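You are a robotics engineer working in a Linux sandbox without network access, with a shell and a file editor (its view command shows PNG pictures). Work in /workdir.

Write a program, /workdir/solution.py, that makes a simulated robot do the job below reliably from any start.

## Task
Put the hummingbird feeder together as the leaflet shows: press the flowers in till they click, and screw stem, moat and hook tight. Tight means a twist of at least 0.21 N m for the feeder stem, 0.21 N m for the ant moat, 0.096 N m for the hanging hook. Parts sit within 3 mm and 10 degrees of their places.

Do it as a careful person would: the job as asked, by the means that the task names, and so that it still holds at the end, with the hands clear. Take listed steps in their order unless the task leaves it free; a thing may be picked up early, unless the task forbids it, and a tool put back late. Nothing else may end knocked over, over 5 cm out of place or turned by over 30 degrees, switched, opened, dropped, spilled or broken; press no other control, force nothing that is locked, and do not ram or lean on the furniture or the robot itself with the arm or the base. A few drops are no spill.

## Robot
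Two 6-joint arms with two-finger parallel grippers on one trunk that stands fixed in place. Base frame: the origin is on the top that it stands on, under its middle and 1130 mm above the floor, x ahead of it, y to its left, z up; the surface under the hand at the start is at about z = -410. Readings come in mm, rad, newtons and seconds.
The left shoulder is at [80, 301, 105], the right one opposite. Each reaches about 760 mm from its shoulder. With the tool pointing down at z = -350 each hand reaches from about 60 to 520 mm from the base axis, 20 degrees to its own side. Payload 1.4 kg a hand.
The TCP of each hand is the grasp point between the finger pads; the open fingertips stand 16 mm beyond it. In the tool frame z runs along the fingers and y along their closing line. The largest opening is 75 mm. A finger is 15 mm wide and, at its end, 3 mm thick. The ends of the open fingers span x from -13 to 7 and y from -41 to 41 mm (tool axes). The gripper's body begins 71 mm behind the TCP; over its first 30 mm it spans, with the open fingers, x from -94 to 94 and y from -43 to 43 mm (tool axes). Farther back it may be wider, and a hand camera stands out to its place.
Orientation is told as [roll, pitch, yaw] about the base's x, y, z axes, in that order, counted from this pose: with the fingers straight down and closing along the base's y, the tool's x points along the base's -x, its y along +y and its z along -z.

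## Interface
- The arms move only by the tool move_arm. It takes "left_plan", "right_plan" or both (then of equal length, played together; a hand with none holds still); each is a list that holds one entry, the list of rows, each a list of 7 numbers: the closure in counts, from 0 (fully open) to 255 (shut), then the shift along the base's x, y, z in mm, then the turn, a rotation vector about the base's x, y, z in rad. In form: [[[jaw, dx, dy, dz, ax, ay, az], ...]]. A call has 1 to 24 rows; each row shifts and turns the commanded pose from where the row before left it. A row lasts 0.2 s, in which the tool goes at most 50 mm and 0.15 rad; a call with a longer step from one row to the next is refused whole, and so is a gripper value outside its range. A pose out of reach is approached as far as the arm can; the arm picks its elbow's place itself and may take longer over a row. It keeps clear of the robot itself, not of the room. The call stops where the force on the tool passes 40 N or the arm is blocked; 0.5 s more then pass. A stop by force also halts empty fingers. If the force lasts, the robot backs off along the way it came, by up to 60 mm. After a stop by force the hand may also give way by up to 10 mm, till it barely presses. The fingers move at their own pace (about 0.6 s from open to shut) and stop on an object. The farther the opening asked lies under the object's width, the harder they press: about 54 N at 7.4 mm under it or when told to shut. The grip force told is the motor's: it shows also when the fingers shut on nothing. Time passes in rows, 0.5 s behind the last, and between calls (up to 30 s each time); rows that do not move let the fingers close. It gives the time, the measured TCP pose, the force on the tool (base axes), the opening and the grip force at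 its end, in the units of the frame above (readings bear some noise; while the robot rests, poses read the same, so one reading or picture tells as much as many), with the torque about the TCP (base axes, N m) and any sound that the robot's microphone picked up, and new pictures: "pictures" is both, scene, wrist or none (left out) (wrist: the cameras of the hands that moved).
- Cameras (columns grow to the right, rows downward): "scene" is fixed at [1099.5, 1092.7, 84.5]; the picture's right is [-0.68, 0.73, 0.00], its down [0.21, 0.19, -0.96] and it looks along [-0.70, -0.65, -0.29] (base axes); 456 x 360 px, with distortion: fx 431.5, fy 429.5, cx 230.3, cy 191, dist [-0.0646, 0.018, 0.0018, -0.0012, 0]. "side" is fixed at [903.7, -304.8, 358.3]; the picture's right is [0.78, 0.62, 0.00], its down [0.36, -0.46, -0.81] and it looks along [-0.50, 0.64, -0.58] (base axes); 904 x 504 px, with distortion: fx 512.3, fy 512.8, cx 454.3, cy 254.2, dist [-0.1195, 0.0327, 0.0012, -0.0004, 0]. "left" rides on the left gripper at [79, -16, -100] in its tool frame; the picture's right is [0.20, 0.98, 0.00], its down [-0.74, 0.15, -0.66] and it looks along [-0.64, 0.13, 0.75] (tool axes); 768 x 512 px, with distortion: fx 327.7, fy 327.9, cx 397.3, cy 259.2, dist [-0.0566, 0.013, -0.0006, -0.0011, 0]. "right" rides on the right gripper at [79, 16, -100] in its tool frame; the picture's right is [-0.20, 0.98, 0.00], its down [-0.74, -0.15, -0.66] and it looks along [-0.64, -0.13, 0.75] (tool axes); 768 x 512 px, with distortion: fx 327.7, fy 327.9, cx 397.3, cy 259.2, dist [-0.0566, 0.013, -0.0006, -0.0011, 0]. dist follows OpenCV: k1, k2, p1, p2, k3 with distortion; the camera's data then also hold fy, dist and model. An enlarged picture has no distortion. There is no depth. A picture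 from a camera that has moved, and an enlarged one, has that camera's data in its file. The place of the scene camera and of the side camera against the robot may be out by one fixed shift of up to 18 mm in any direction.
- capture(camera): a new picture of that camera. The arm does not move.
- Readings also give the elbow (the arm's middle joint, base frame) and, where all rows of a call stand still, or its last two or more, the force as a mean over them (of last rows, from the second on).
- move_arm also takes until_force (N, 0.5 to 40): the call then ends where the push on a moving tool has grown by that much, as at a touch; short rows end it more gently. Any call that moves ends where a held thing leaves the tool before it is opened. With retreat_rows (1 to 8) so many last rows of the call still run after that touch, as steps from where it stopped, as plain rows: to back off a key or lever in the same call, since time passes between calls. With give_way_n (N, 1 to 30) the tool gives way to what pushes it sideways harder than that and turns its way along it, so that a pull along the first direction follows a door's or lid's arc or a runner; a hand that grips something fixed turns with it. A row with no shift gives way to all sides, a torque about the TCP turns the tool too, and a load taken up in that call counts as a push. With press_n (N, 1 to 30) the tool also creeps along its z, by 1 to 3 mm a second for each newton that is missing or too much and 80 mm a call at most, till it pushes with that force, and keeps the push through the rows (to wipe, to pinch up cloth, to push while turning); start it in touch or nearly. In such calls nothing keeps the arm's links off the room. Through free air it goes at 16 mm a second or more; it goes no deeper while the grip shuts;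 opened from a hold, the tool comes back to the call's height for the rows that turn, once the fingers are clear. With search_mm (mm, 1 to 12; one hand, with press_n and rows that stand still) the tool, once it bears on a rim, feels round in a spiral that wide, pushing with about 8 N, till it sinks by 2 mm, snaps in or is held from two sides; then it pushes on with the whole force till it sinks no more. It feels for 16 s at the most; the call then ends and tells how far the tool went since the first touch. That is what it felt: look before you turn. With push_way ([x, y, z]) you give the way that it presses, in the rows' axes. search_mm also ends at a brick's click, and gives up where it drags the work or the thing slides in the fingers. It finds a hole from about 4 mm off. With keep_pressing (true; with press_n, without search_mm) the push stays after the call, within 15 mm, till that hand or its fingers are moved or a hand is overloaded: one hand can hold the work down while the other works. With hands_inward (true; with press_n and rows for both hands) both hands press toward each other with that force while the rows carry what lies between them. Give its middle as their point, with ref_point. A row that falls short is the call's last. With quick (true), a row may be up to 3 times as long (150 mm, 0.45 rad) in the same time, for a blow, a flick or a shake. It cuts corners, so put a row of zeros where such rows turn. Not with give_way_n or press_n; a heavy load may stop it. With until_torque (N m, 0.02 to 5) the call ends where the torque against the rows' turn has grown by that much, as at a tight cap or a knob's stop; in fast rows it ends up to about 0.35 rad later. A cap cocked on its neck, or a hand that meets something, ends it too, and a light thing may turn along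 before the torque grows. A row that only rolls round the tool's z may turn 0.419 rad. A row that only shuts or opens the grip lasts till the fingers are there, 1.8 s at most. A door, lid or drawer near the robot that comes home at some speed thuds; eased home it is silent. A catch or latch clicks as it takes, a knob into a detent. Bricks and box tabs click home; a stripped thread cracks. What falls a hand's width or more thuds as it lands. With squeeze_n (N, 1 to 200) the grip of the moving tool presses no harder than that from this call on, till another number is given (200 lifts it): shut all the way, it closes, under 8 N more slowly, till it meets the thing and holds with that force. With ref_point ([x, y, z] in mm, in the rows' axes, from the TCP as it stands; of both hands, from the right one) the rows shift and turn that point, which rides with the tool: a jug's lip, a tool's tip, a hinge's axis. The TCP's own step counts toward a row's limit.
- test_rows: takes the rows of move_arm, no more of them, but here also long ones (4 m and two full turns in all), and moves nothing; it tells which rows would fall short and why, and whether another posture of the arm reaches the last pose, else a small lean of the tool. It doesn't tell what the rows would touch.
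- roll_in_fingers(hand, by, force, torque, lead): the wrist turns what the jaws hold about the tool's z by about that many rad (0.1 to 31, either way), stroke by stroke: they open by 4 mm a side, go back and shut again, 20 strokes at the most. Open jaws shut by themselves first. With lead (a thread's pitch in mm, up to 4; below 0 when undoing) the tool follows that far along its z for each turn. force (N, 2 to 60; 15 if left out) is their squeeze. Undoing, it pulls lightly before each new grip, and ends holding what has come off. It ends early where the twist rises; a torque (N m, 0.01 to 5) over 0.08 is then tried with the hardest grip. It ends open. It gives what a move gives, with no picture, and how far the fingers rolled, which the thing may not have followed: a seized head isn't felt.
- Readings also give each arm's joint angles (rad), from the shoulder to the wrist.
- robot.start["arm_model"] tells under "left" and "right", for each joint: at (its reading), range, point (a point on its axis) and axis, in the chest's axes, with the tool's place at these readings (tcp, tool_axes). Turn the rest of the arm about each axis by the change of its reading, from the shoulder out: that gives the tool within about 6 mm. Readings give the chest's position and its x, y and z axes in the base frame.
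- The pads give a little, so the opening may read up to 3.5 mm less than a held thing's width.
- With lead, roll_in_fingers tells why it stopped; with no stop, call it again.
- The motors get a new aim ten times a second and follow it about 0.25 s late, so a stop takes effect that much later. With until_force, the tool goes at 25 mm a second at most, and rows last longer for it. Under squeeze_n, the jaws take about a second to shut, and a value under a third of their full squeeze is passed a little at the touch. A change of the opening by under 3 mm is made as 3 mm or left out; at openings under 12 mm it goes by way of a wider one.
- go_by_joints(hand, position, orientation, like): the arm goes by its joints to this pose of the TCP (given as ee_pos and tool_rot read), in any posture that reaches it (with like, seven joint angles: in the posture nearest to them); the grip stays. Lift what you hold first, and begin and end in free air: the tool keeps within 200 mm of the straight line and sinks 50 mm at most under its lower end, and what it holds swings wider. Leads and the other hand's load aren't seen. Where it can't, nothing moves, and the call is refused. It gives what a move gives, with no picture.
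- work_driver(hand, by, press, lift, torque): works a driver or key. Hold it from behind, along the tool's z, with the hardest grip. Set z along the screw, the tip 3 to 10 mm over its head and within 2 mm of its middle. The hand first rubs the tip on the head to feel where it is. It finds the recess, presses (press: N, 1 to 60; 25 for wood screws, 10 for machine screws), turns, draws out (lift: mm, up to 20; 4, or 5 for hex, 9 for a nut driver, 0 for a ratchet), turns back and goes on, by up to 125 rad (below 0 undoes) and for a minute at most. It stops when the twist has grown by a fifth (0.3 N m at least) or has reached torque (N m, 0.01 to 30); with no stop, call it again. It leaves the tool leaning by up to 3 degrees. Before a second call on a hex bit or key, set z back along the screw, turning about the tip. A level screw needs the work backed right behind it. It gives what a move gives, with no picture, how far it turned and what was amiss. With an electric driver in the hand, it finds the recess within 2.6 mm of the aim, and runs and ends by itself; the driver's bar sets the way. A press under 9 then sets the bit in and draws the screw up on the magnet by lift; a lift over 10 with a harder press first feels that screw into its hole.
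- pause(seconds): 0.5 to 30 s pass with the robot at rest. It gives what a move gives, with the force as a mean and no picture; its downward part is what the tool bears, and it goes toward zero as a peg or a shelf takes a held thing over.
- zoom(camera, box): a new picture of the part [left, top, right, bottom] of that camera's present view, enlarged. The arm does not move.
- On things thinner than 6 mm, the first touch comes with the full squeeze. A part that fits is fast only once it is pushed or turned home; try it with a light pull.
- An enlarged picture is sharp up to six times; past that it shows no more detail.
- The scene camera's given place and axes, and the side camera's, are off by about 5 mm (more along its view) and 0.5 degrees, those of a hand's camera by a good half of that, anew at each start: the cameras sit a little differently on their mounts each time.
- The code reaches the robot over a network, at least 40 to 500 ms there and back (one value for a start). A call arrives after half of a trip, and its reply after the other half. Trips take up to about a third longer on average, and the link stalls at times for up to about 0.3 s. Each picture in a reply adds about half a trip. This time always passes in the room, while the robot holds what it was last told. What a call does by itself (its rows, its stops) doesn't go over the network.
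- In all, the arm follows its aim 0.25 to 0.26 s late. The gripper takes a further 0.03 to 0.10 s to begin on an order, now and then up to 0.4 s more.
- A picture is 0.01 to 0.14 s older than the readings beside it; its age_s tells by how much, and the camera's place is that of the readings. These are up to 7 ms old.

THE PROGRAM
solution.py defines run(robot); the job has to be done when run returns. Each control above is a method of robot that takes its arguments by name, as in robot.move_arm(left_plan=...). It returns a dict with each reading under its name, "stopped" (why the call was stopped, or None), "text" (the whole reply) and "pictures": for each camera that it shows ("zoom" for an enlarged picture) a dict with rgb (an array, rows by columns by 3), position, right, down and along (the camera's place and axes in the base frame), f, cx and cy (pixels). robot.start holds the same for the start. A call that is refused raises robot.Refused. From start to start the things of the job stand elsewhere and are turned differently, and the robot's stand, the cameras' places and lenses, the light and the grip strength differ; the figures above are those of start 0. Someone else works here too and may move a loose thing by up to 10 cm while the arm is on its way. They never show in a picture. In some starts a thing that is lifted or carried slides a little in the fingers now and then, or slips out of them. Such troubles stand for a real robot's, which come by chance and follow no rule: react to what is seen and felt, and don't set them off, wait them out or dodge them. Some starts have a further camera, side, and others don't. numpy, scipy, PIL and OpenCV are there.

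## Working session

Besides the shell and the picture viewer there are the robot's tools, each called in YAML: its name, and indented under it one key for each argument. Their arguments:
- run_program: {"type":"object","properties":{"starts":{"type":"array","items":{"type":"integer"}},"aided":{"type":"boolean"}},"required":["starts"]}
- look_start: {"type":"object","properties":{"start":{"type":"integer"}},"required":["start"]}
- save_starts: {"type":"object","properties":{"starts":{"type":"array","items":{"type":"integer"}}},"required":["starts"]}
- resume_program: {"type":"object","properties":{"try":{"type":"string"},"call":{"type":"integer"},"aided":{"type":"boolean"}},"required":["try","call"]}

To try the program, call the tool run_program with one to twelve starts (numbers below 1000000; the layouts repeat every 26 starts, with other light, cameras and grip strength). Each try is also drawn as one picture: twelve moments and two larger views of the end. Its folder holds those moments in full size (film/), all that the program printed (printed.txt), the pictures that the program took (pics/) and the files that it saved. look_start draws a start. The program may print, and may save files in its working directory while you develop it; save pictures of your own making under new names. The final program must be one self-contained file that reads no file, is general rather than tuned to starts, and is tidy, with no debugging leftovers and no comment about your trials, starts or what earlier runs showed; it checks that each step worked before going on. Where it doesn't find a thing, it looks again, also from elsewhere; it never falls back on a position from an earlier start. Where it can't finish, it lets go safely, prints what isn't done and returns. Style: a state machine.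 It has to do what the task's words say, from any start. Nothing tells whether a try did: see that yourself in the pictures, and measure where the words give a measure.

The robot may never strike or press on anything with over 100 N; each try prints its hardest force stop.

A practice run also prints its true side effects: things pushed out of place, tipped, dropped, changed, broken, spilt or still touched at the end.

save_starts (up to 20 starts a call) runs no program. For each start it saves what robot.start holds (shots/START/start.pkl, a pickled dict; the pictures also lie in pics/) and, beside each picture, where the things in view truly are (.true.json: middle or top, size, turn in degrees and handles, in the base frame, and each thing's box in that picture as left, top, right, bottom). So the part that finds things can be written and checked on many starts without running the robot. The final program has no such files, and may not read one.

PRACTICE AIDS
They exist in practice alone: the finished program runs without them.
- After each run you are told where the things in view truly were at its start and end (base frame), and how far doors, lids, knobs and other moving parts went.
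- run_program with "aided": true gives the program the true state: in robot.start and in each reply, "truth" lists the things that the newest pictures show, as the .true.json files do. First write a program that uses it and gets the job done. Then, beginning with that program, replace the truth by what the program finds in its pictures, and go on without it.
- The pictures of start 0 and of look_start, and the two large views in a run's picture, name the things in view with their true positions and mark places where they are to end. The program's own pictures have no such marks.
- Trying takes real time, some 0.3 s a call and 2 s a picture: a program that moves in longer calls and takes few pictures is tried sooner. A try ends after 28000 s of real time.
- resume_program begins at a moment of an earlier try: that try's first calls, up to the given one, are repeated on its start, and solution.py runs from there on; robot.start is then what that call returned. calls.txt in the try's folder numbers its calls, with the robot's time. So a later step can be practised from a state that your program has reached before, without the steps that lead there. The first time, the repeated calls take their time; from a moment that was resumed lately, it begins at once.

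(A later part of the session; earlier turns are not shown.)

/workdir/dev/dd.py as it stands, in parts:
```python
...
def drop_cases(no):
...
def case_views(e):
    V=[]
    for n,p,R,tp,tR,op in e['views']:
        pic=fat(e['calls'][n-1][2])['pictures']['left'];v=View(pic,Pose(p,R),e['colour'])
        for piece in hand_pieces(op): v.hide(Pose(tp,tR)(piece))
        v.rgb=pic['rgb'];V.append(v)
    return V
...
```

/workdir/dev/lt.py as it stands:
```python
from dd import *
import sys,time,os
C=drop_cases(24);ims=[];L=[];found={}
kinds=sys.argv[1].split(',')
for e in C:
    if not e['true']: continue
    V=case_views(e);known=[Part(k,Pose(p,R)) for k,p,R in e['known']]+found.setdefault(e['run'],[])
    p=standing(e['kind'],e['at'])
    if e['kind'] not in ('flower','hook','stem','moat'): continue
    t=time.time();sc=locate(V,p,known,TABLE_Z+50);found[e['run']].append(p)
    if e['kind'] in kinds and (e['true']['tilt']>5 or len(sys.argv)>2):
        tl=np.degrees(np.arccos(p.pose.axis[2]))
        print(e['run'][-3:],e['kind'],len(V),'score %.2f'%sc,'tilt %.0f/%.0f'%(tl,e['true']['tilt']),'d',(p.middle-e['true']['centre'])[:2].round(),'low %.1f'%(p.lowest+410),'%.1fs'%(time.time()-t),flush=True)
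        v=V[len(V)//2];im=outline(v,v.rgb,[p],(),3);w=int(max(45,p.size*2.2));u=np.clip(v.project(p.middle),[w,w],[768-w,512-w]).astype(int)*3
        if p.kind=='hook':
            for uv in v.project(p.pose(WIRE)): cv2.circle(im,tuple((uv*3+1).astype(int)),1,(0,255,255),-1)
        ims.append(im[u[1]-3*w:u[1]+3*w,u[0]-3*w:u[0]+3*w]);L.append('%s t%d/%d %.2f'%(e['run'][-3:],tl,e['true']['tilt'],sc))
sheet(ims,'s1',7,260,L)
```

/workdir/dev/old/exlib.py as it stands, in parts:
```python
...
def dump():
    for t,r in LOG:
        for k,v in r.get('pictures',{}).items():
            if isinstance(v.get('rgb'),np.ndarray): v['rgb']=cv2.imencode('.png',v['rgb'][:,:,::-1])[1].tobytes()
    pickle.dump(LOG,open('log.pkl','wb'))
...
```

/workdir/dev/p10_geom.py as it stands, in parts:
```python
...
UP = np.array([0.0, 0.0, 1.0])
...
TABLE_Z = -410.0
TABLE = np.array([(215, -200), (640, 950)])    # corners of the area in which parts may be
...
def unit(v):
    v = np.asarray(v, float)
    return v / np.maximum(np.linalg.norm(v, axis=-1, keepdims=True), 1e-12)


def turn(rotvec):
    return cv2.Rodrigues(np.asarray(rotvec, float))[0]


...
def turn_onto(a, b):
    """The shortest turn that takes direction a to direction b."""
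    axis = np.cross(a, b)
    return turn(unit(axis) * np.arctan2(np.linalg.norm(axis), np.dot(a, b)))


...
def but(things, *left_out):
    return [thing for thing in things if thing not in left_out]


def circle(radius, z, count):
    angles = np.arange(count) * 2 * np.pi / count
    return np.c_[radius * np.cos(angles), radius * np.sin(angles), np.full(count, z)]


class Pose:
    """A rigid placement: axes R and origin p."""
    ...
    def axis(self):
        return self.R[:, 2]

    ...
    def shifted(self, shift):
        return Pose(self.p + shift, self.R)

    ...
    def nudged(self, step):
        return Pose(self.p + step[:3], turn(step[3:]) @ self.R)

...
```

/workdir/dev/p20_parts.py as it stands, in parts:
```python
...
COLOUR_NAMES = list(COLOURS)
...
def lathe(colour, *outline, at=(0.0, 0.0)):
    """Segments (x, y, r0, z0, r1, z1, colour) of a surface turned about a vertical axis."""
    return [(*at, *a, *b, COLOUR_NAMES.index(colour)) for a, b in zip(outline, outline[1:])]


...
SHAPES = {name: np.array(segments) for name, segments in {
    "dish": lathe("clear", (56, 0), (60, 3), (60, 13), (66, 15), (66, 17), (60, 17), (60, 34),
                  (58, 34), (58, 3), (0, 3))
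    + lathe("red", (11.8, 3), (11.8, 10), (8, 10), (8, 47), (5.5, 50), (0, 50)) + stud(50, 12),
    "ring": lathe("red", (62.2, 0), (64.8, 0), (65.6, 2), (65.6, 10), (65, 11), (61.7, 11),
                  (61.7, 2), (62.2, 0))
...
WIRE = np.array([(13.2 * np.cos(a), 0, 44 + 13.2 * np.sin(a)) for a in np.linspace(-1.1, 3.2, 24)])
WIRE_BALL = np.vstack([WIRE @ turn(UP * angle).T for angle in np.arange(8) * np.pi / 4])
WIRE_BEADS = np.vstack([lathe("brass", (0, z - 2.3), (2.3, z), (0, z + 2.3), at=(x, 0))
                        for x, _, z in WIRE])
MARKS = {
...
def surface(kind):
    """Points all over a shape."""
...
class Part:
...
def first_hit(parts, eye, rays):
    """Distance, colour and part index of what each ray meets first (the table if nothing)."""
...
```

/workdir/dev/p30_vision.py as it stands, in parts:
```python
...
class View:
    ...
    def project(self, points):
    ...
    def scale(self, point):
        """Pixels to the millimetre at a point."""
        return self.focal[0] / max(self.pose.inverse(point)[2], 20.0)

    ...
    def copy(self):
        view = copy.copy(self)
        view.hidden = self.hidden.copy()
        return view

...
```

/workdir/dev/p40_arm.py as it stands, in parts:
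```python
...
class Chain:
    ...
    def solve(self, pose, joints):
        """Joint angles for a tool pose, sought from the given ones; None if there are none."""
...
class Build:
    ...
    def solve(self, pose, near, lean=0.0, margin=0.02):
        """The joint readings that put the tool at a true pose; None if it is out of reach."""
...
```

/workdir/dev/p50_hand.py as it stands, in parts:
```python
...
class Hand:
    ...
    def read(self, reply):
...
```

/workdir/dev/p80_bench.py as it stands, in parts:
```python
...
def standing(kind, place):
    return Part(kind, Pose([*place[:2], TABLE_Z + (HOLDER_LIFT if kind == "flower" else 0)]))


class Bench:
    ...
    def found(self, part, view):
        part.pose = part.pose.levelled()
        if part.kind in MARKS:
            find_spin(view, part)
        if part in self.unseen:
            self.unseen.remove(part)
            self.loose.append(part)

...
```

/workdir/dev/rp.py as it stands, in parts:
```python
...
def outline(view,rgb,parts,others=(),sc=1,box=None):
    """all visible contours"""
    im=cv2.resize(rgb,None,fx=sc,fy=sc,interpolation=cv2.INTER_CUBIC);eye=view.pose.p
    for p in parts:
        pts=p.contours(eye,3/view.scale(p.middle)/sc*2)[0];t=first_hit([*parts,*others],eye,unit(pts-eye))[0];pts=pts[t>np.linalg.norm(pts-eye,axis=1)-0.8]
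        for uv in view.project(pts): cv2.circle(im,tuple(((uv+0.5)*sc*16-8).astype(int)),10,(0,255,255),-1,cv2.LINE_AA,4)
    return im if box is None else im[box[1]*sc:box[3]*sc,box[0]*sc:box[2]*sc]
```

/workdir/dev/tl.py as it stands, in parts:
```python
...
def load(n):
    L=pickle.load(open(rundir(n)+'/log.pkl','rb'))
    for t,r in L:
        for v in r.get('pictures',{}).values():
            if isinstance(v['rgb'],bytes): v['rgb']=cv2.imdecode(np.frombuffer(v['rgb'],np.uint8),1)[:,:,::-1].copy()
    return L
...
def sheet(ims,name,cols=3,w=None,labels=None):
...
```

View /workdir/pics/s1.png

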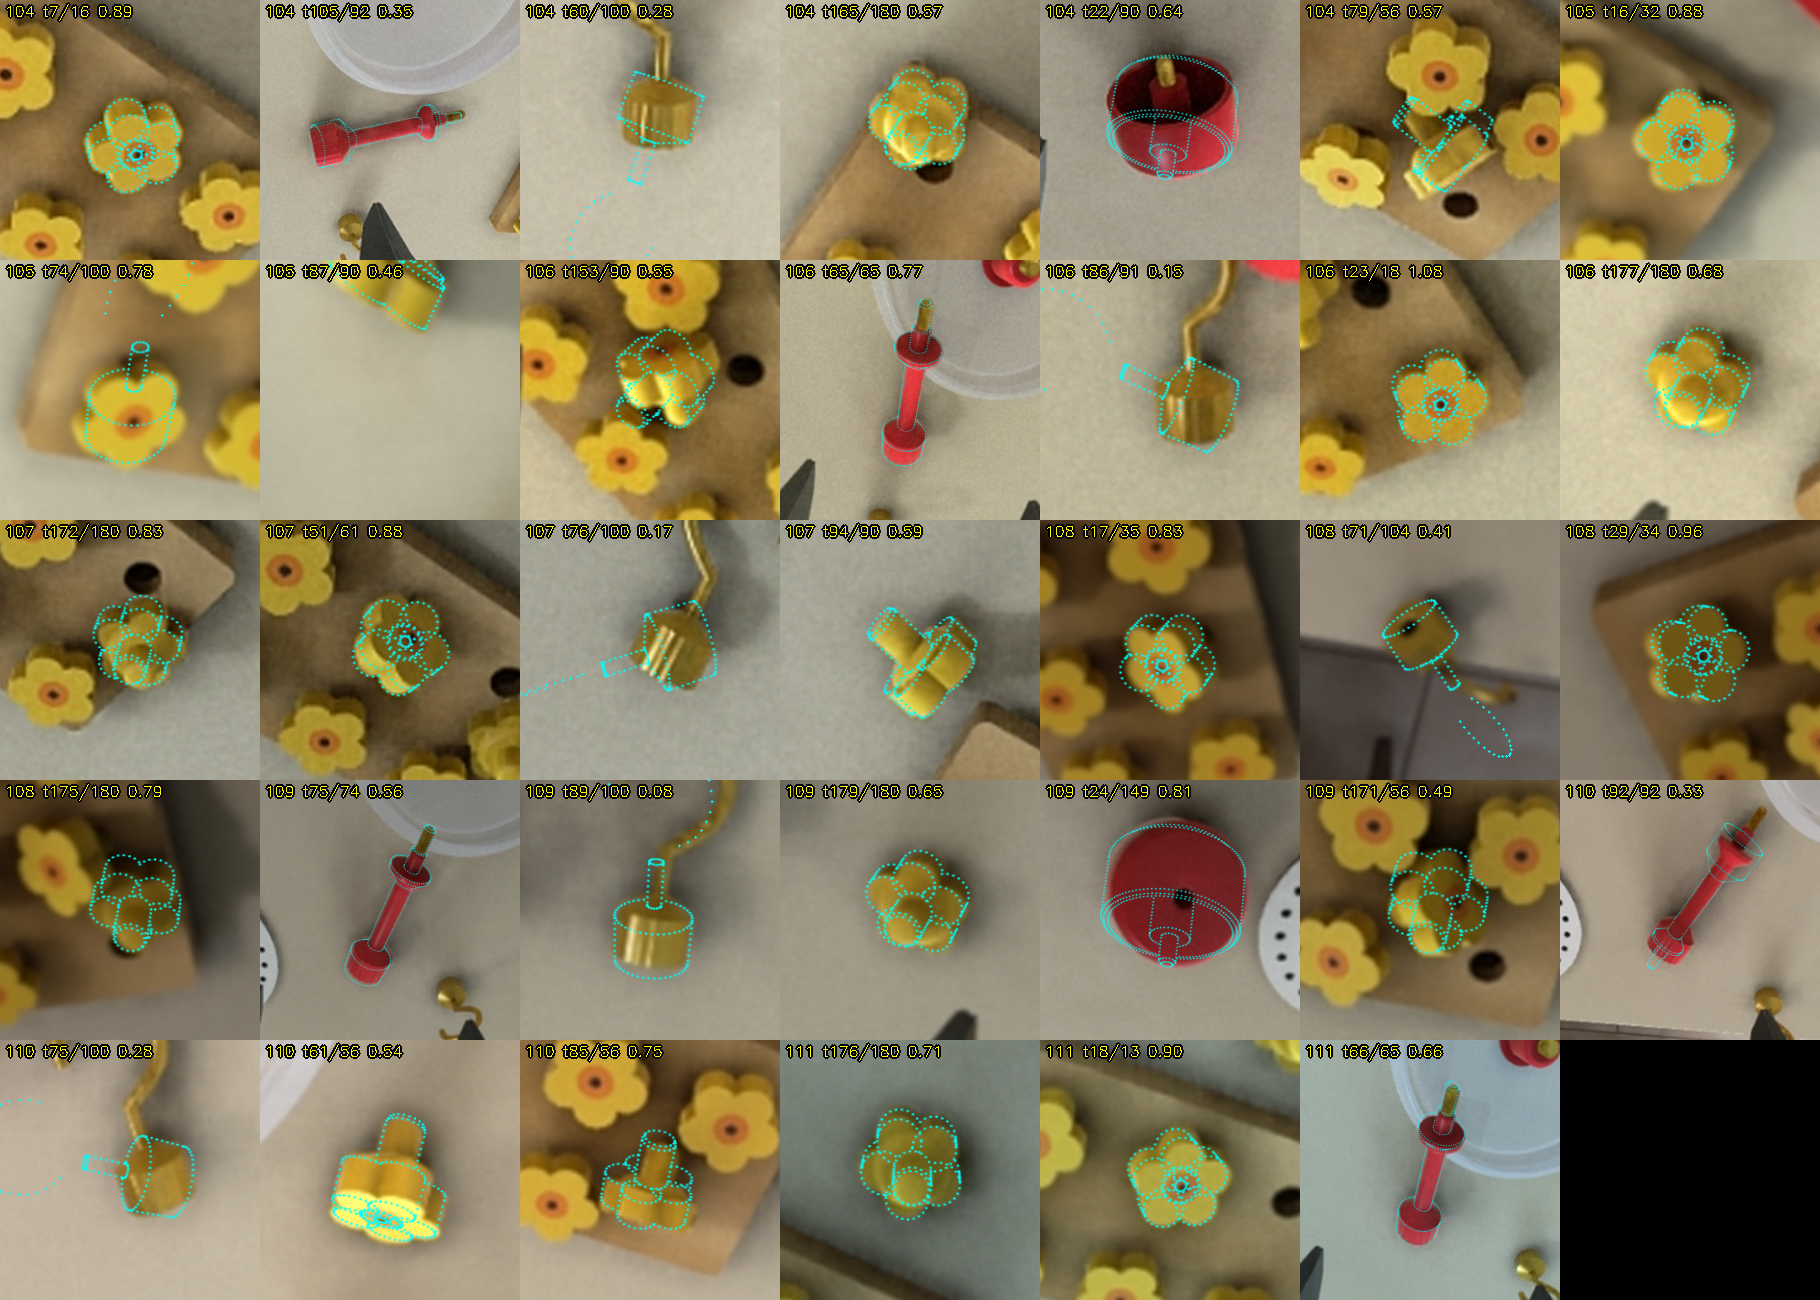

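```bash
cd /workdir/dev; cat > p35_tumbled.py <<'E'

# ---------------------------------------------------------------- finding what has fallen

# For each part: the colours that it may show, and that of a small mark which tells its ends apart.
TINTS = {"flower": ("yellow brass orange", "orange"), "hook": ("brass yellow wood", ""),
         "stem": ("red brass yellow", "brass yellow"), "moat": ("red brass yellow", "brass yellow"),
         "ring": ("red", ""), "cover": ("red", ""), "guard": ("white clear", ""), "shade": ("green", "")}


def unexplained(view, known, tints):
    """For each of some sets of colours, a map of the view: 1 where it shows one of them that
    nothing known accounts for, below 0 where it shows another, 0 where it cannot tell."""
    grid = np.moveaxis(np.mgrid[1:view.size[1]:3, 1:view.size[0]:3][::-1], 0, -1)
    reach, colour, _ = first_hit(known, view.pose.p, view.rays(grid))

    def widened(flags):
        return cv2.dilate(cv2.resize(np.uint8(flags.reshape(grid.shape[:2])), view.size), np.ones((5, 5)))

    for names in tints:
        own = np.isin(COLOUR_NAMES, names.split())
        level = np.where(own[view.nearest], 1 - widened(own[colour]), 0.4 * widened(reach < np.inf) - 0.6)
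        yield np.float32(level * (view.hidden == 0))


def blurred_at(level, view, points, blur):
    smooth = cv2.GaussianBlur(level, (0, 0), blur)
    return cv2.remap(smooth, view.project(points).astype(np.float32), None, cv2.INTER_LINEAR)


def tumble(views, maps, part, centre):
    """Tries the part in all poses about a centre; leaves it in the best and tells its agreement."""
    random = np.random.default_rng(0)
    model = copy.copy(part)
    balance = Pose(-surface(part.kind).mean(0))
    if part.kind == "hook":
        model.shape, balance = np.vstack([part.shape, WIRE_BEADS]), Pose(-12 * UP)
    size = np.linalg.norm(balance(surface(part.kind)), axis=1).max()
    grid = np.moveaxis(np.mgrid[-1:1:48j, -1:1:48j], 0, -1) * (1.1 * size + 5)
    marked = np.isin(COLOUR_NAMES, TINTS[part.kind][1].split())
    screens = []
    for view, (body, mark, _) in zip(views, maps):
        points = centre + grid @ turn_onto(UP, unit(centre - view.pose.p))[:, :2].T
        screens.append([view.pose.p, unit(points - view.pose.p).reshape(-1, 3)]
                       + [blurred_at(level, view, points, 0.8 * view.scale(centre)).ravel()
                          for level in (body, mark)])

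    def rate(pose):
        model.pose = pose @ balance
        gain, area = 0, 1
        for eye, rays, body, mark in screens:
            reach, colour, _ = first_hit([model], eye, rays)
            gain += body[reach < np.inf].sum() + 4 * mark[marked[colour]].sum()
            area += np.sum(reach < np.inf)
        gap = model.lowest - TABLE_Z
        afloat = 0 if part.kind == "flower" else np.clip(gap - 1.5, 0, 6)
        return gain - area * (0.01 * max(0, -1 - gap) ** 2 + 0.02 * afloat), gain / area, pose

    trials = []
    for R in Rotation.random(500, random).as_matrix():
        model.pose = Pose(centre, R) @ balance
        gap = model.lowest - TABLE_Z
        trials.append(rate(Pose(centre - UP * (gap if gap < 5 else 0), R)))
    for count, steps, stride in ((24, 30, 0.25), (6, 70, 0.14), (2, 120, 0.06)):
        trials = sorted(trials, key=lambda trial: -trial[0])[:count]
        for index in list(range(count)) * steps:
            step = random.normal(size=6) * stride * random.random() * np.repeat([part.size / 2, 1.5], 3)
            trials[index] = max(trials[index], rate(trials[index][2].nudged(step)), key=lambda trial: trial[0])
    _, agreement, pose = max(trials, key=lambda trial: trial[0])
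    part.pose = pose @ balance
    return agreement


def locate(views, part, known, top):
    """Seeks a part that lies in any pose below top; tells whether it is found."""
    tints = [*TINTS[part.kind], " ".join(but(TINTS[part.kind][0].split()[:2], "wood", "brass" if part.kind in ("stem", "moat") else ""))]
    maps = [list(unexplained(view, known, tints)) for view in views]
    (x0, y0), (x1, y1) = TABLE
    points = np.moveaxis(np.mgrid[x0:x1:3, y0:y1:3, TABLE_Z + 6:top:3], 0, -1)
    points = points.reshape(len(points), -1, 3)
    votes = -np.linalg.norm(points - part.pose.p, axis=-1) / 1000
    for view, (*_, level) in zip(views, maps):
        votes += np.sqrt(blurred_at(np.maximum(0, level), view, points, 0.55 * part.size * view.scale(part.pose.p)))
    centre = points.reshape(-1, 3)[votes.argmax()]
    return tumble(views, maps, part, centre)
E
time python lt.py flower,hook,stem,moat
```

```text
104 flower 3 score 0.82 tilt 176/16 d [0. 3.] low 11.9 6.4s
104 stem 3 score 0.48 tilt 108/92 d [-5. -1.] low 1.4 4.9s
104 hook 3 score 0.75 tilt 19/100 d [23.  7.] low -0.3 3.3s
104 flower 3 score 0.59 tilt 168/180 d [ 2. -1.] low 7.2 6.2s
104 moat 3 score 0.65 tilt 165/90 d [ 6. -5.] low 1.3 6.1s
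104 flower 3 score 0.54 tilt 110/56 d [-3. -1.] low 2.6 6.0s
105 flower 3 score 0.87 tilt 17/32 d [ -1. -10.] low 2.4 6.1s
105 hook 3 score 0.94 tilt 115/100 d [-24.  74.] low -1.2 3.3s
105 flower 3 score 0.52 tilt 87/90 d [ 0. -9.] low -0.7 6.3s
106 flower 3 score 0.64 tilt 105/90 d [ 3. -9.] low 6.1 6.1s
106 stem 3 score 0.83 tilt 66/65 d [-0. -5.] low 0.8 5.2s
106 hook 3 score 0.64 tilt 88/91 d [14. -1.] low 0.0 3.3s
106 flower 3 score 1.04 tilt 11/18 d [-2. -6.] low 5.9 6.0s
106 flower 3 score 0.75 tilt 178/180 d [ 0. -4.] low -0.2 5.3s
107 flower 3 score 0.85 tilt 179/180 d [-3.  1.] low 8.4 6.4s
107 flower 3 score 0.80 tilt 115/61 d [-8. -0.] low 3.8 6.3s
107 hook 3 score 0.53 tilt 11/100 d [19. -2.] low 0.0 4.1s
107 flower 3 score 0.67 tilt 99/90 d [-2.  1.] low -1.1 6.0s
108 flower 3 score 0.80 tilt 111/35 d [ 2. -3.] low 2.2 6.8s
108 hook 3 score 0.79 tilt 18/104 d [-12. -14.] low -1.3 3.3s
108 flower 3 score 0.92 tilt 16/34 d [-5.  5.] low 3.4 6.9s
108 flower 3 score 0.82 tilt 178/180 d [2. 1.] low 8.5 4.9s
109 stem 3 score 0.72 tilt 74/74 d [-8.  1.] low 1.5 4.3s
109 hook 3 score 0.70 tilt 93/100 d [7. 2.] low -1.4 2.4s
109 flower 3 score 0.72 tilt 179/180 d [-8.  1.] low -0.4 4.6s
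109 moat 3 score 0.79 tilt 138/149 d [-6. -1.] low 1.5 4.2s
109 flower 3 score 0.59 tilt 62/56 d [-8.  2.] low 11.8 4.4s
110 stem 3 score 0.37 tilt 98/92 d [ 16. -19.] low -0.4 4.0s
110 hook 3 score 0.73 tilt 18/100 d [21.  0.] low 1.3 2.5s
110 flower 3 score 0.49 tilt 154/56 d [  3. -11.] low -1.3 4.7s
110 flower 3 score 0.77 tilt 91/56 d [ -2. -12.] low 6.9 4.6s
111 flower 3 score 0.77 tilt 179/180 d [-2. -1.] low -1.4 4.8s
111 flower 3 score 0.87 tilt 173/13 d [-1.  2.] low 12.8 4.7s
111 stem 3 score 0.77 tilt 65/65 d [ 1. -1.] low 1.1 3.8s
real	4m57.348s
user	4m40.146s
sys	0m2.472s
```

View /workdir/pics/s1.png

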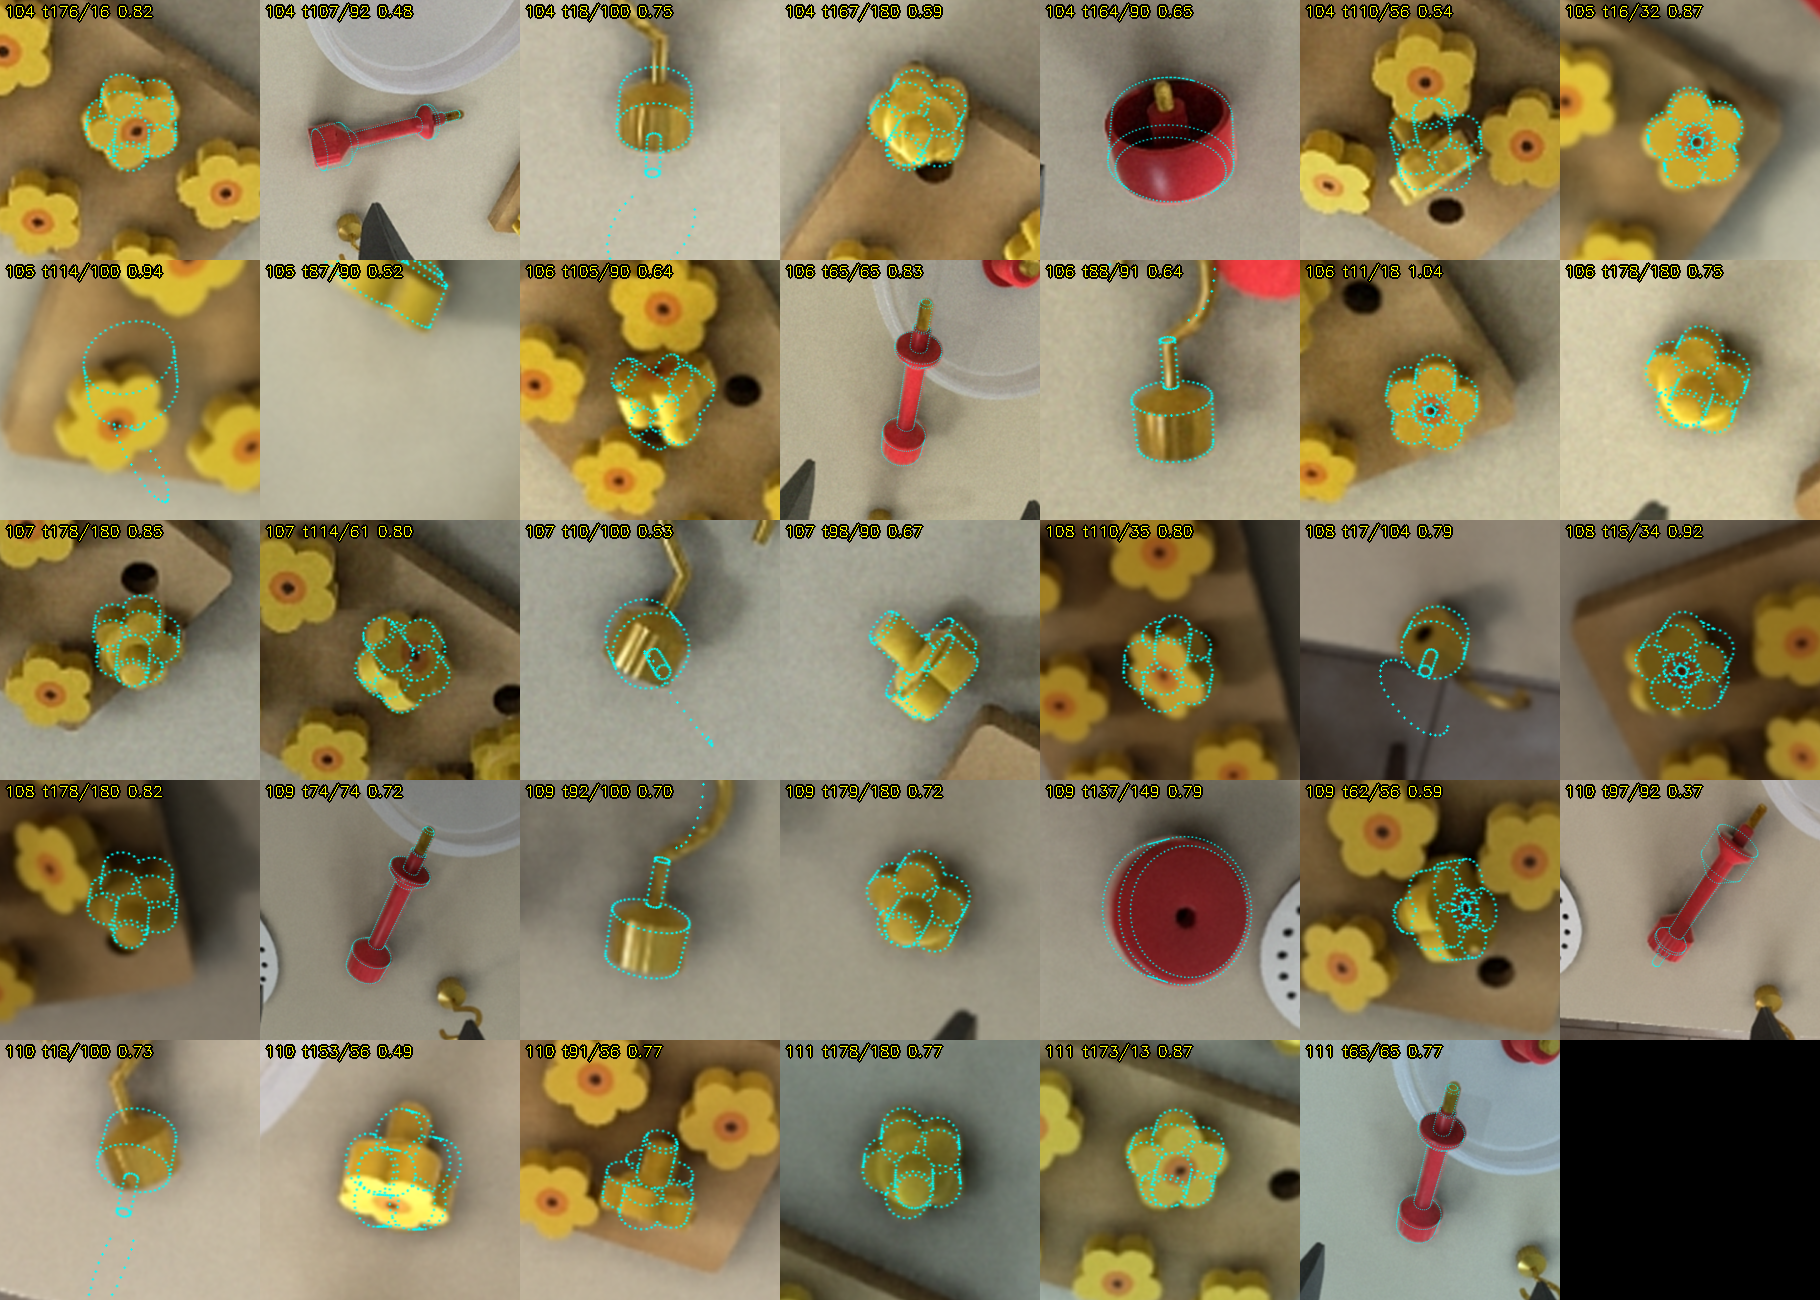

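```bash
cd /workdir/dev; python - <<'E'
s=open('p35_tumbled.py').read()
a=s.index('def blurred_at')
s=s[:a]+'''def blurred_at(image, view, points, blur):
    smooth = cv2.GaussianBlur(image, (0, 0), blur)
    return cv2.remap(smooth, view.project(points).astype(np.float32), None, cv2.INTER_LINEAR)


def tumble(views, maps, part, centre):
    """Matches the part, turned every way, with what the views show round a centre.

    Outline, mark and creases all count. Leaves the part in the best pose and tells its agreement.
    """
    model = Part("whole hook" if part.kind == "hook" else part.kind, part.pose)
    pitch, marked = model.size / 30, np.isin(COLOUR_NAMES, TINTS[part.kind][1].split())
    play = PLAY[part.kind]
    grid = np.moveaxis(np.mgrid[-32 - play:33 + play, -32 - play:33 + play], 0, -1) * pitch
    screens = []
    for view, (body, mark, _) in zip(views, maps):
        points = centre + grid @ turn_onto(UP, unit(centre - view.pose.p))[:, :2].T
        blur = 0.3 * pitch * view.scale(centre)
        shade = np.log(blurred_at(view.colour, view, points, blur) + 0.08)
        slope = np.sqrt(np.square(np.gradient(shade, axis=(0, 1))).sum((0, 3)))
        body, mark = blurred_at(body, view, points, blur), blurred_at(mark, view, points, blur)
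        crease = (np.minimum(1, slope / W[0]) - W[1]) * cv2.dilate(np.abs(body), np.ones((5, 5)))
        screens.append((view.pose.p, points, np.float32(np.dstack([body, W[2] * (mark + 0.3), W[3] * crease]))))

    def rate(R):
        model.pose = Pose(centre, R) @ Pose(-UP * model.height / 2)
        gain, area, sights = 0, 1, []
        for eye, points, evidence in screens:
            reach, colour, _ = first_hit([model], eye, unit(points[play:-play, play:-play] - eye).reshape(-1, 3))
            depth = np.minimum(reach, 1e4).reshape(65, 65)
            layers = [depth < 1e4, marked[colour].reshape(65, 65), cv2.Laplacian(depth, -1) > 0.7 * pitch]
            response = cv2.matchTemplate(evidence, np.float32(np.dstack(layers)), cv2.TM_CCORR)
            gain, area = gain + response.max(), area + layers[0].sum()
            sights.append((eye, unit(points[32:-32, 32:-32].reshape(-1, 3)[response.argmax()] - eye)))
        across = [np.eye(3) - np.outer(ray, ray) for _, ray in sights]
        middle = np.linalg.solve(sum(across) + 0.01 * np.eye(3), sum(a @ eye for a, (eye, _) in zip(across, sights)) + 0.01 * centre)
        model.pose = model.pose.shifted(middle - centre)
        gap = abs(model.lowest - TABLE_Z) * (part.kind != "flower")
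        return gain * (1 - W[4] * np.clip(gap - 2, 0, 6)), gain / area, model.pose

    random = np.random.default_rng(0)
    trials = [rate(R) for R in Rotation.random(500, random).as_matrix()]
    for count, steps, stride in ((12, 25, 0.25), (3, 50, 0.12)):
        trials = sorted(trials, key=lambda trial: -trial[0])[:count]
        for index in list(range(count)) * steps:
            R = turn(random.normal(size=3) * stride * random.random()) @ trials[index][2].R
            trials[index] = max(trials[index], rate(R), key=lambda trial: trial[0])
    _, agreement, part.pose = max(trials, key=lambda trial: trial[0])
    return agreement


W = [0.15, 0.4, 4, 2.0, 0.02]
PLAY = {"flower": 14, "moat": 10, "stem": 12, "hook": 24}


def locate(views, part, known, top):
    """Seeks a part that lies in any pose below top; tells whether it is found."""
    tints = [*TINTS[part.kind], " ".join(but(TINTS[part.kind][0].split()[:2], "wood", "brass" if part.kind in ("stem", "moat") else ""))]
    maps = [list(unexplained(view, known, tints)) for view in views]
    (x0, y0), (x1, y1) = TABLE
    points = np.moveaxis(np.mgrid[x0:x1:3, y0:y1:3, TABLE_Z + 6:top:3], 0, -1)
    points = points.reshape(len(points), -1, 3)
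    votes = -np.linalg.norm(points - part.pose.p, axis=-1) / 1000
    for view, (*_, level) in zip(views, maps):
        votes += np.sqrt(blurred_at(np.maximum(0, level), view, points, 0.55 * part.size * view.scale(part.pose.p)))
    centre = points.reshape(-1, 3)[votes.argmax()]
    return tumble(views, maps, part, centre)
'''
open('p35_tumbled.py','w').write(s)
s=open('p20_parts.py').read()
s=s.replace('''WIRE_BEADS = np.vstack([lathe("brass", (0, z - 2.3), (2.3, z), (0, z + 2.3), at=(x, 0))
                        for x, _, z in WIRE])''','''SHAPES["whole hook"] = np.vstack([SHAPES["hook"]] + [
    lathe("brass", (0, z - 2.3), (2.3, z), (0, z + 2.3), at=(x, 0)) for x, _, z in WIRE])''')
open('p20_parts.py','w').write(s)
E
cat > lt.py <<'E'
from dd import *
import sys,time,os
from multiprocessing import Pool
C=drop_cases(24)
kinds=sys.argv[1].split(',')
if len(sys.argv)>2: W[:]=eval(sys.argv[2])
def ball(c): return Part('flower',Pose(c-UP*14))
def one(i):
    e=C[i];V=case_views(e);known=[Part(k,Pose(p,R)) for k,p,R in e['known']]
    p=standing(e['kind'],e['at'])
    f='/workdir/dev/found24.pkl';F=pickle.load(open(f,'rb')) if os.path.exists(f) else {}
    known+=[Part(C[j]['kind'],Pose(*F[j])) for j in F if j<i and C[j]['run']==e['run'] and np.linalg.norm(F[j][0][:2]-C[j]['true']['centre'][:2])<50]
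    t=time.time();sc=locate(V,p,known,TABLE_Z+50)
    tl=np.degrees(np.arccos(p.pose.axis[2]));low=Part('whole hook' if p.kind=='hook' else p.kind,p.pose)
    txt=' '.join(map(str,[e['run'][-3:],e['kind'],'score %.2f'%sc,'tilt %.0f/%.0f'%(tl,e['true']['tilt']),'d',(low.middle-e['true']['centre'])[:2].round(),'low %.1f'%(low.lowest+410),'%.1fs'%(time.time()-t)]))
    v=V[len(V)//2];im=outline(v,v.rgb,[p],(),3);w=int(max(45,low.size*2.2));u=np.clip(v.project(low.middle),[w,w],[768-w,512-w]).astype(int)*3
    if p.kind=='hook':
        for uv in v.project(p.pose(WIRE)): cv2.circle(im,tuple((uv*3+1).astype(int)),1,(0,255,255),-1)
    return i,(p.pose.p,p.pose.R),txt,im[u[1]-3*w:u[1]+3*w,u[0]-3*w:u[0]+3*w],'%s t%d/%d %.2f'%(e['run'][-3:],tl,e['true']['tilt'],sc),abs(tl-e['true']['tilt'])
if __name__=='__main__':
    cv2.setNumThreads(0)
    I=[i for i,e in enumerate(C) if e['true'] and e['kind'] in kinds and (e['true']['tilt']>5 or not os.path.exists('found24.pkl'))]
    R=Pool(2).map(one,I,1)
    F=pickle.load(open('found24.pkl','rb')) if os.path.exists('found24.pkl') else {}
    F.update({r[0]:r[1] for r in R});pickle.dump(F,open('found24.pkl','wb'))
    R=[r for r in R if C[r[0]]['true']['tilt']>5]
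    print('\n'.join(r[2] for r in R if r[5]>10));print(sum(r[5]<=10 for r in R),'of',len(R),'within 10')
    sheet([r[3] for r in R],'s1',7,260,[r[4] for r in R])
E
export OMP_NUM_THREADS=1 OPENBLAS_NUM_THREADS=1; python lt.py flower >/dev/null; time python lt.py flower,hook,stem,moat
```

```text
104 hook score 1.25 tilt 129/100 d [-36. 148.] low -0.6 17.4s
104 flower score 1.09 tilt 17/180 d [ 8. 50.] low 1.2 9.8s
104 flower score 1.10 tilt 175/56 d [-23. -64.] low 10.7 9.8s
105 flower score 1.18 tilt 20/32 d [ -1. -10.] low 3.3 9.9s
105 hook score 1.22 tilt 112/100 d [-17.  83.] low -1.9 16.3s
106 flower score 0.96 tilt 75/90 d [ 1. -5.] low 9.1 10.1s
106 hook score 1.26 tilt 78/91 d [ -3. 189.] low 1.6 16.6s
107 flower score 1.37 tilt 63/90 d [22. 82.] low 9.4 10.0s
108 hook score 1.20 tilt 120/104 d [-124.  161.] low 1.6 17.0s
108 flower score 1.12 tilt 112/34 d [ 7. 44.] low -6.1 10.1s
108 flower score 1.14 tilt 64/180 d [13. -3.] low -10.3 9.9s
109 moat score 1.04 tilt 41/149 d [-12.   5.] low 3.4 7.6s
109 flower score 0.98 tilt 176/56 d [  13. -129.] low 1.7 10.0s
110 flower score 1.00 tilt 46/56 d [73. 56.] low 5.7 11.0s
20 of 34 within 10
real	3m12.308s
user	6m16.546s
sys	0m1.473s
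```

View /workdir/pics/s1.png

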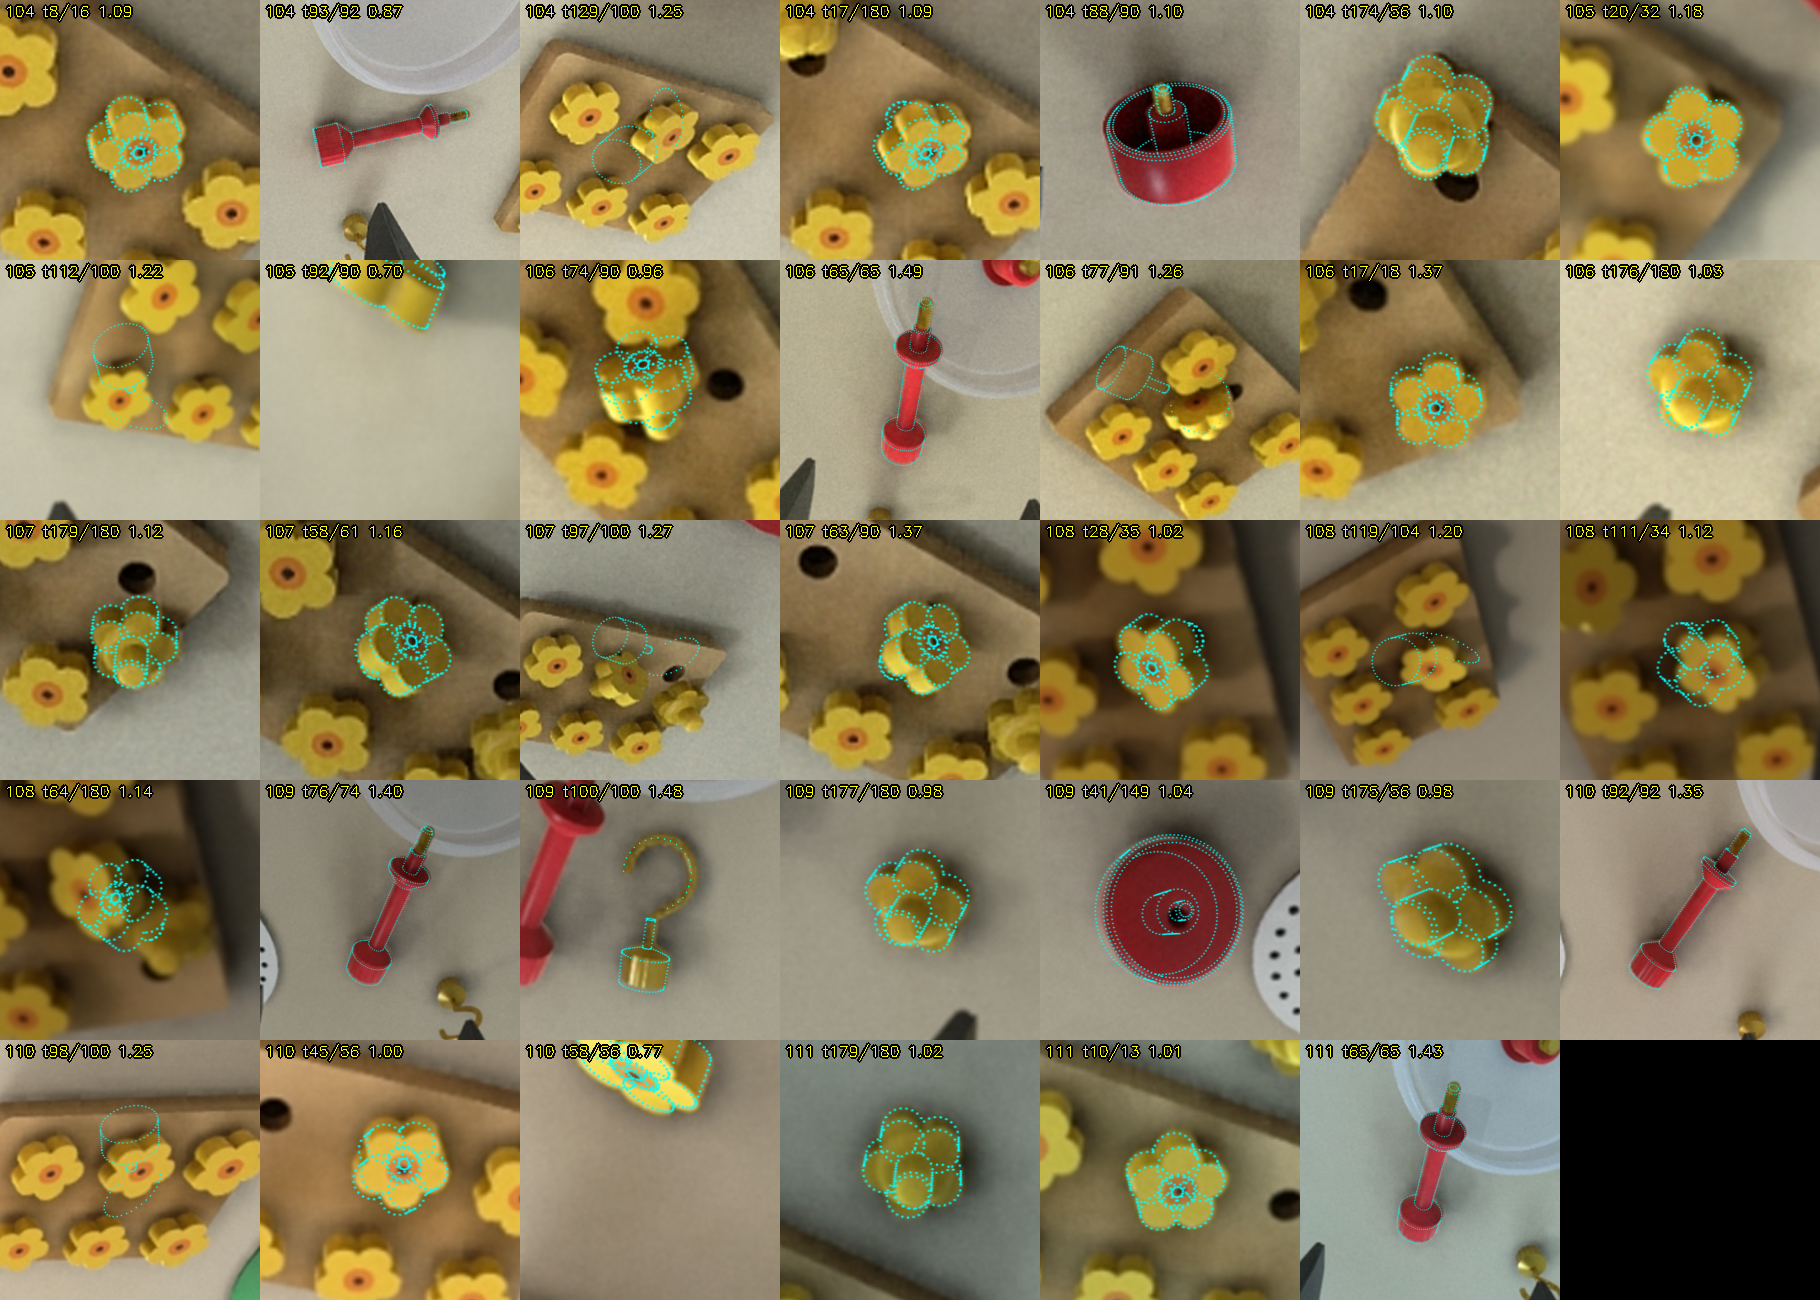

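```bash
cd /workdir/dev; rm found24.pkl; python - <<'E'
s=open('p35_tumbled.py').read()
s=s.replace('''        gap = abs(model.lowest - TABLE_Z) * (part.kind != "flower")
        return gain * (1 - W[4] * np.clip(gap - 2, 0, 6)), gain / area, model.pose
''','''        rests = np.abs(np.degrees(np.arccos(R[2, 2])) - RESTS[part.kind]).min()
        return gain * (1 + W[4] * np.clip(2 - rests / 7, 0, 1) - 0.02 * max(0, TABLE_Z - 2 - model.lowest)), gain / area, model.pose
''')
s=s.replace('W = [0.15, 0.4, 4, 2.0, 0.02]','W = [0.15, 0.4, 4, 2.0, 0.08]\nRESTS = {"flower": (0, 56, 90, 180), "moat": (0, 90, 149), "stem": (0, 92), "hook": (0, 100)}')
s=s.replace('np.degrees(np.arccos(R[2, 2])) - RESTS[part.kind]','np.degrees(np.arccos(R[2, 2])) - np.array(RESTS[part.kind])')
open('p35_tumbled.py','w').write(s)
s=open('lt.py').read()
a=s.index("    R=Pool(2)");b=s.index("    R=[r for r in R if C")
s=s[:a]+'''    first=not os.path.exists('found24.pkl');R=[];F={} if first else pickle.load(open('found24.pkl','rb'))
    rank=lambda i:sum(C[j]['run']==C[i]['run'] for j in I if j<i) if first else 0
    for k in range(max(map(rank,I))+1):
        R+=Pool(2).map(one,[i for i in I if rank(i)==k],1)
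        if first: F.update({r[0]:r[1] for r in R});pickle.dump(F,open('found24.pkl','wb'))
    R.sort(key=lambda r:r[0])
'''+s[b:]
open('lt.py','w').write(s)
E
export OMP_NUM_THREADS=1 OPENBLAS_NUM_THREADS=1; time python lt.py flower,hook,stem,moat
```

```text
104 flower score 1.08 tilt 2/16 d [-0.  2.] low 1.4 12.4s
104 flower score 0.69 tilt 51/180 d [7. 3.] low 0.2 11.6s
104 flower score 0.67 tilt 85/56 d [4. 4.] low 5.7 12.7s
105 flower score 1.15 tilt 6/32 d [ -3. -11.] low 4.2 11.6s
106 flower score 0.94 tilt 63/90 d [ 1. -5.] low 9.0 11.6s
106 flower score 1.34 tilt 6/18 d [-3. -6.] low 6.0 11.2s
108 flower score 0.97 tilt 51/35 d [11.  2.] low 4.0 11.7s
108 flower score 1.16 tilt 7/34 d [-3.  4.] low 3.9 11.0s
109 moat score 1.05 tilt 39/149 d [-12.   5.] low 4.4 9.2s
110 flower score 0.90 tilt 85/56 d [ -1. -12.] low 6.1 14.0s
24 of 34 within 10
real	5m51.772s
user	11m0.757s
sys	0m3.220s
```

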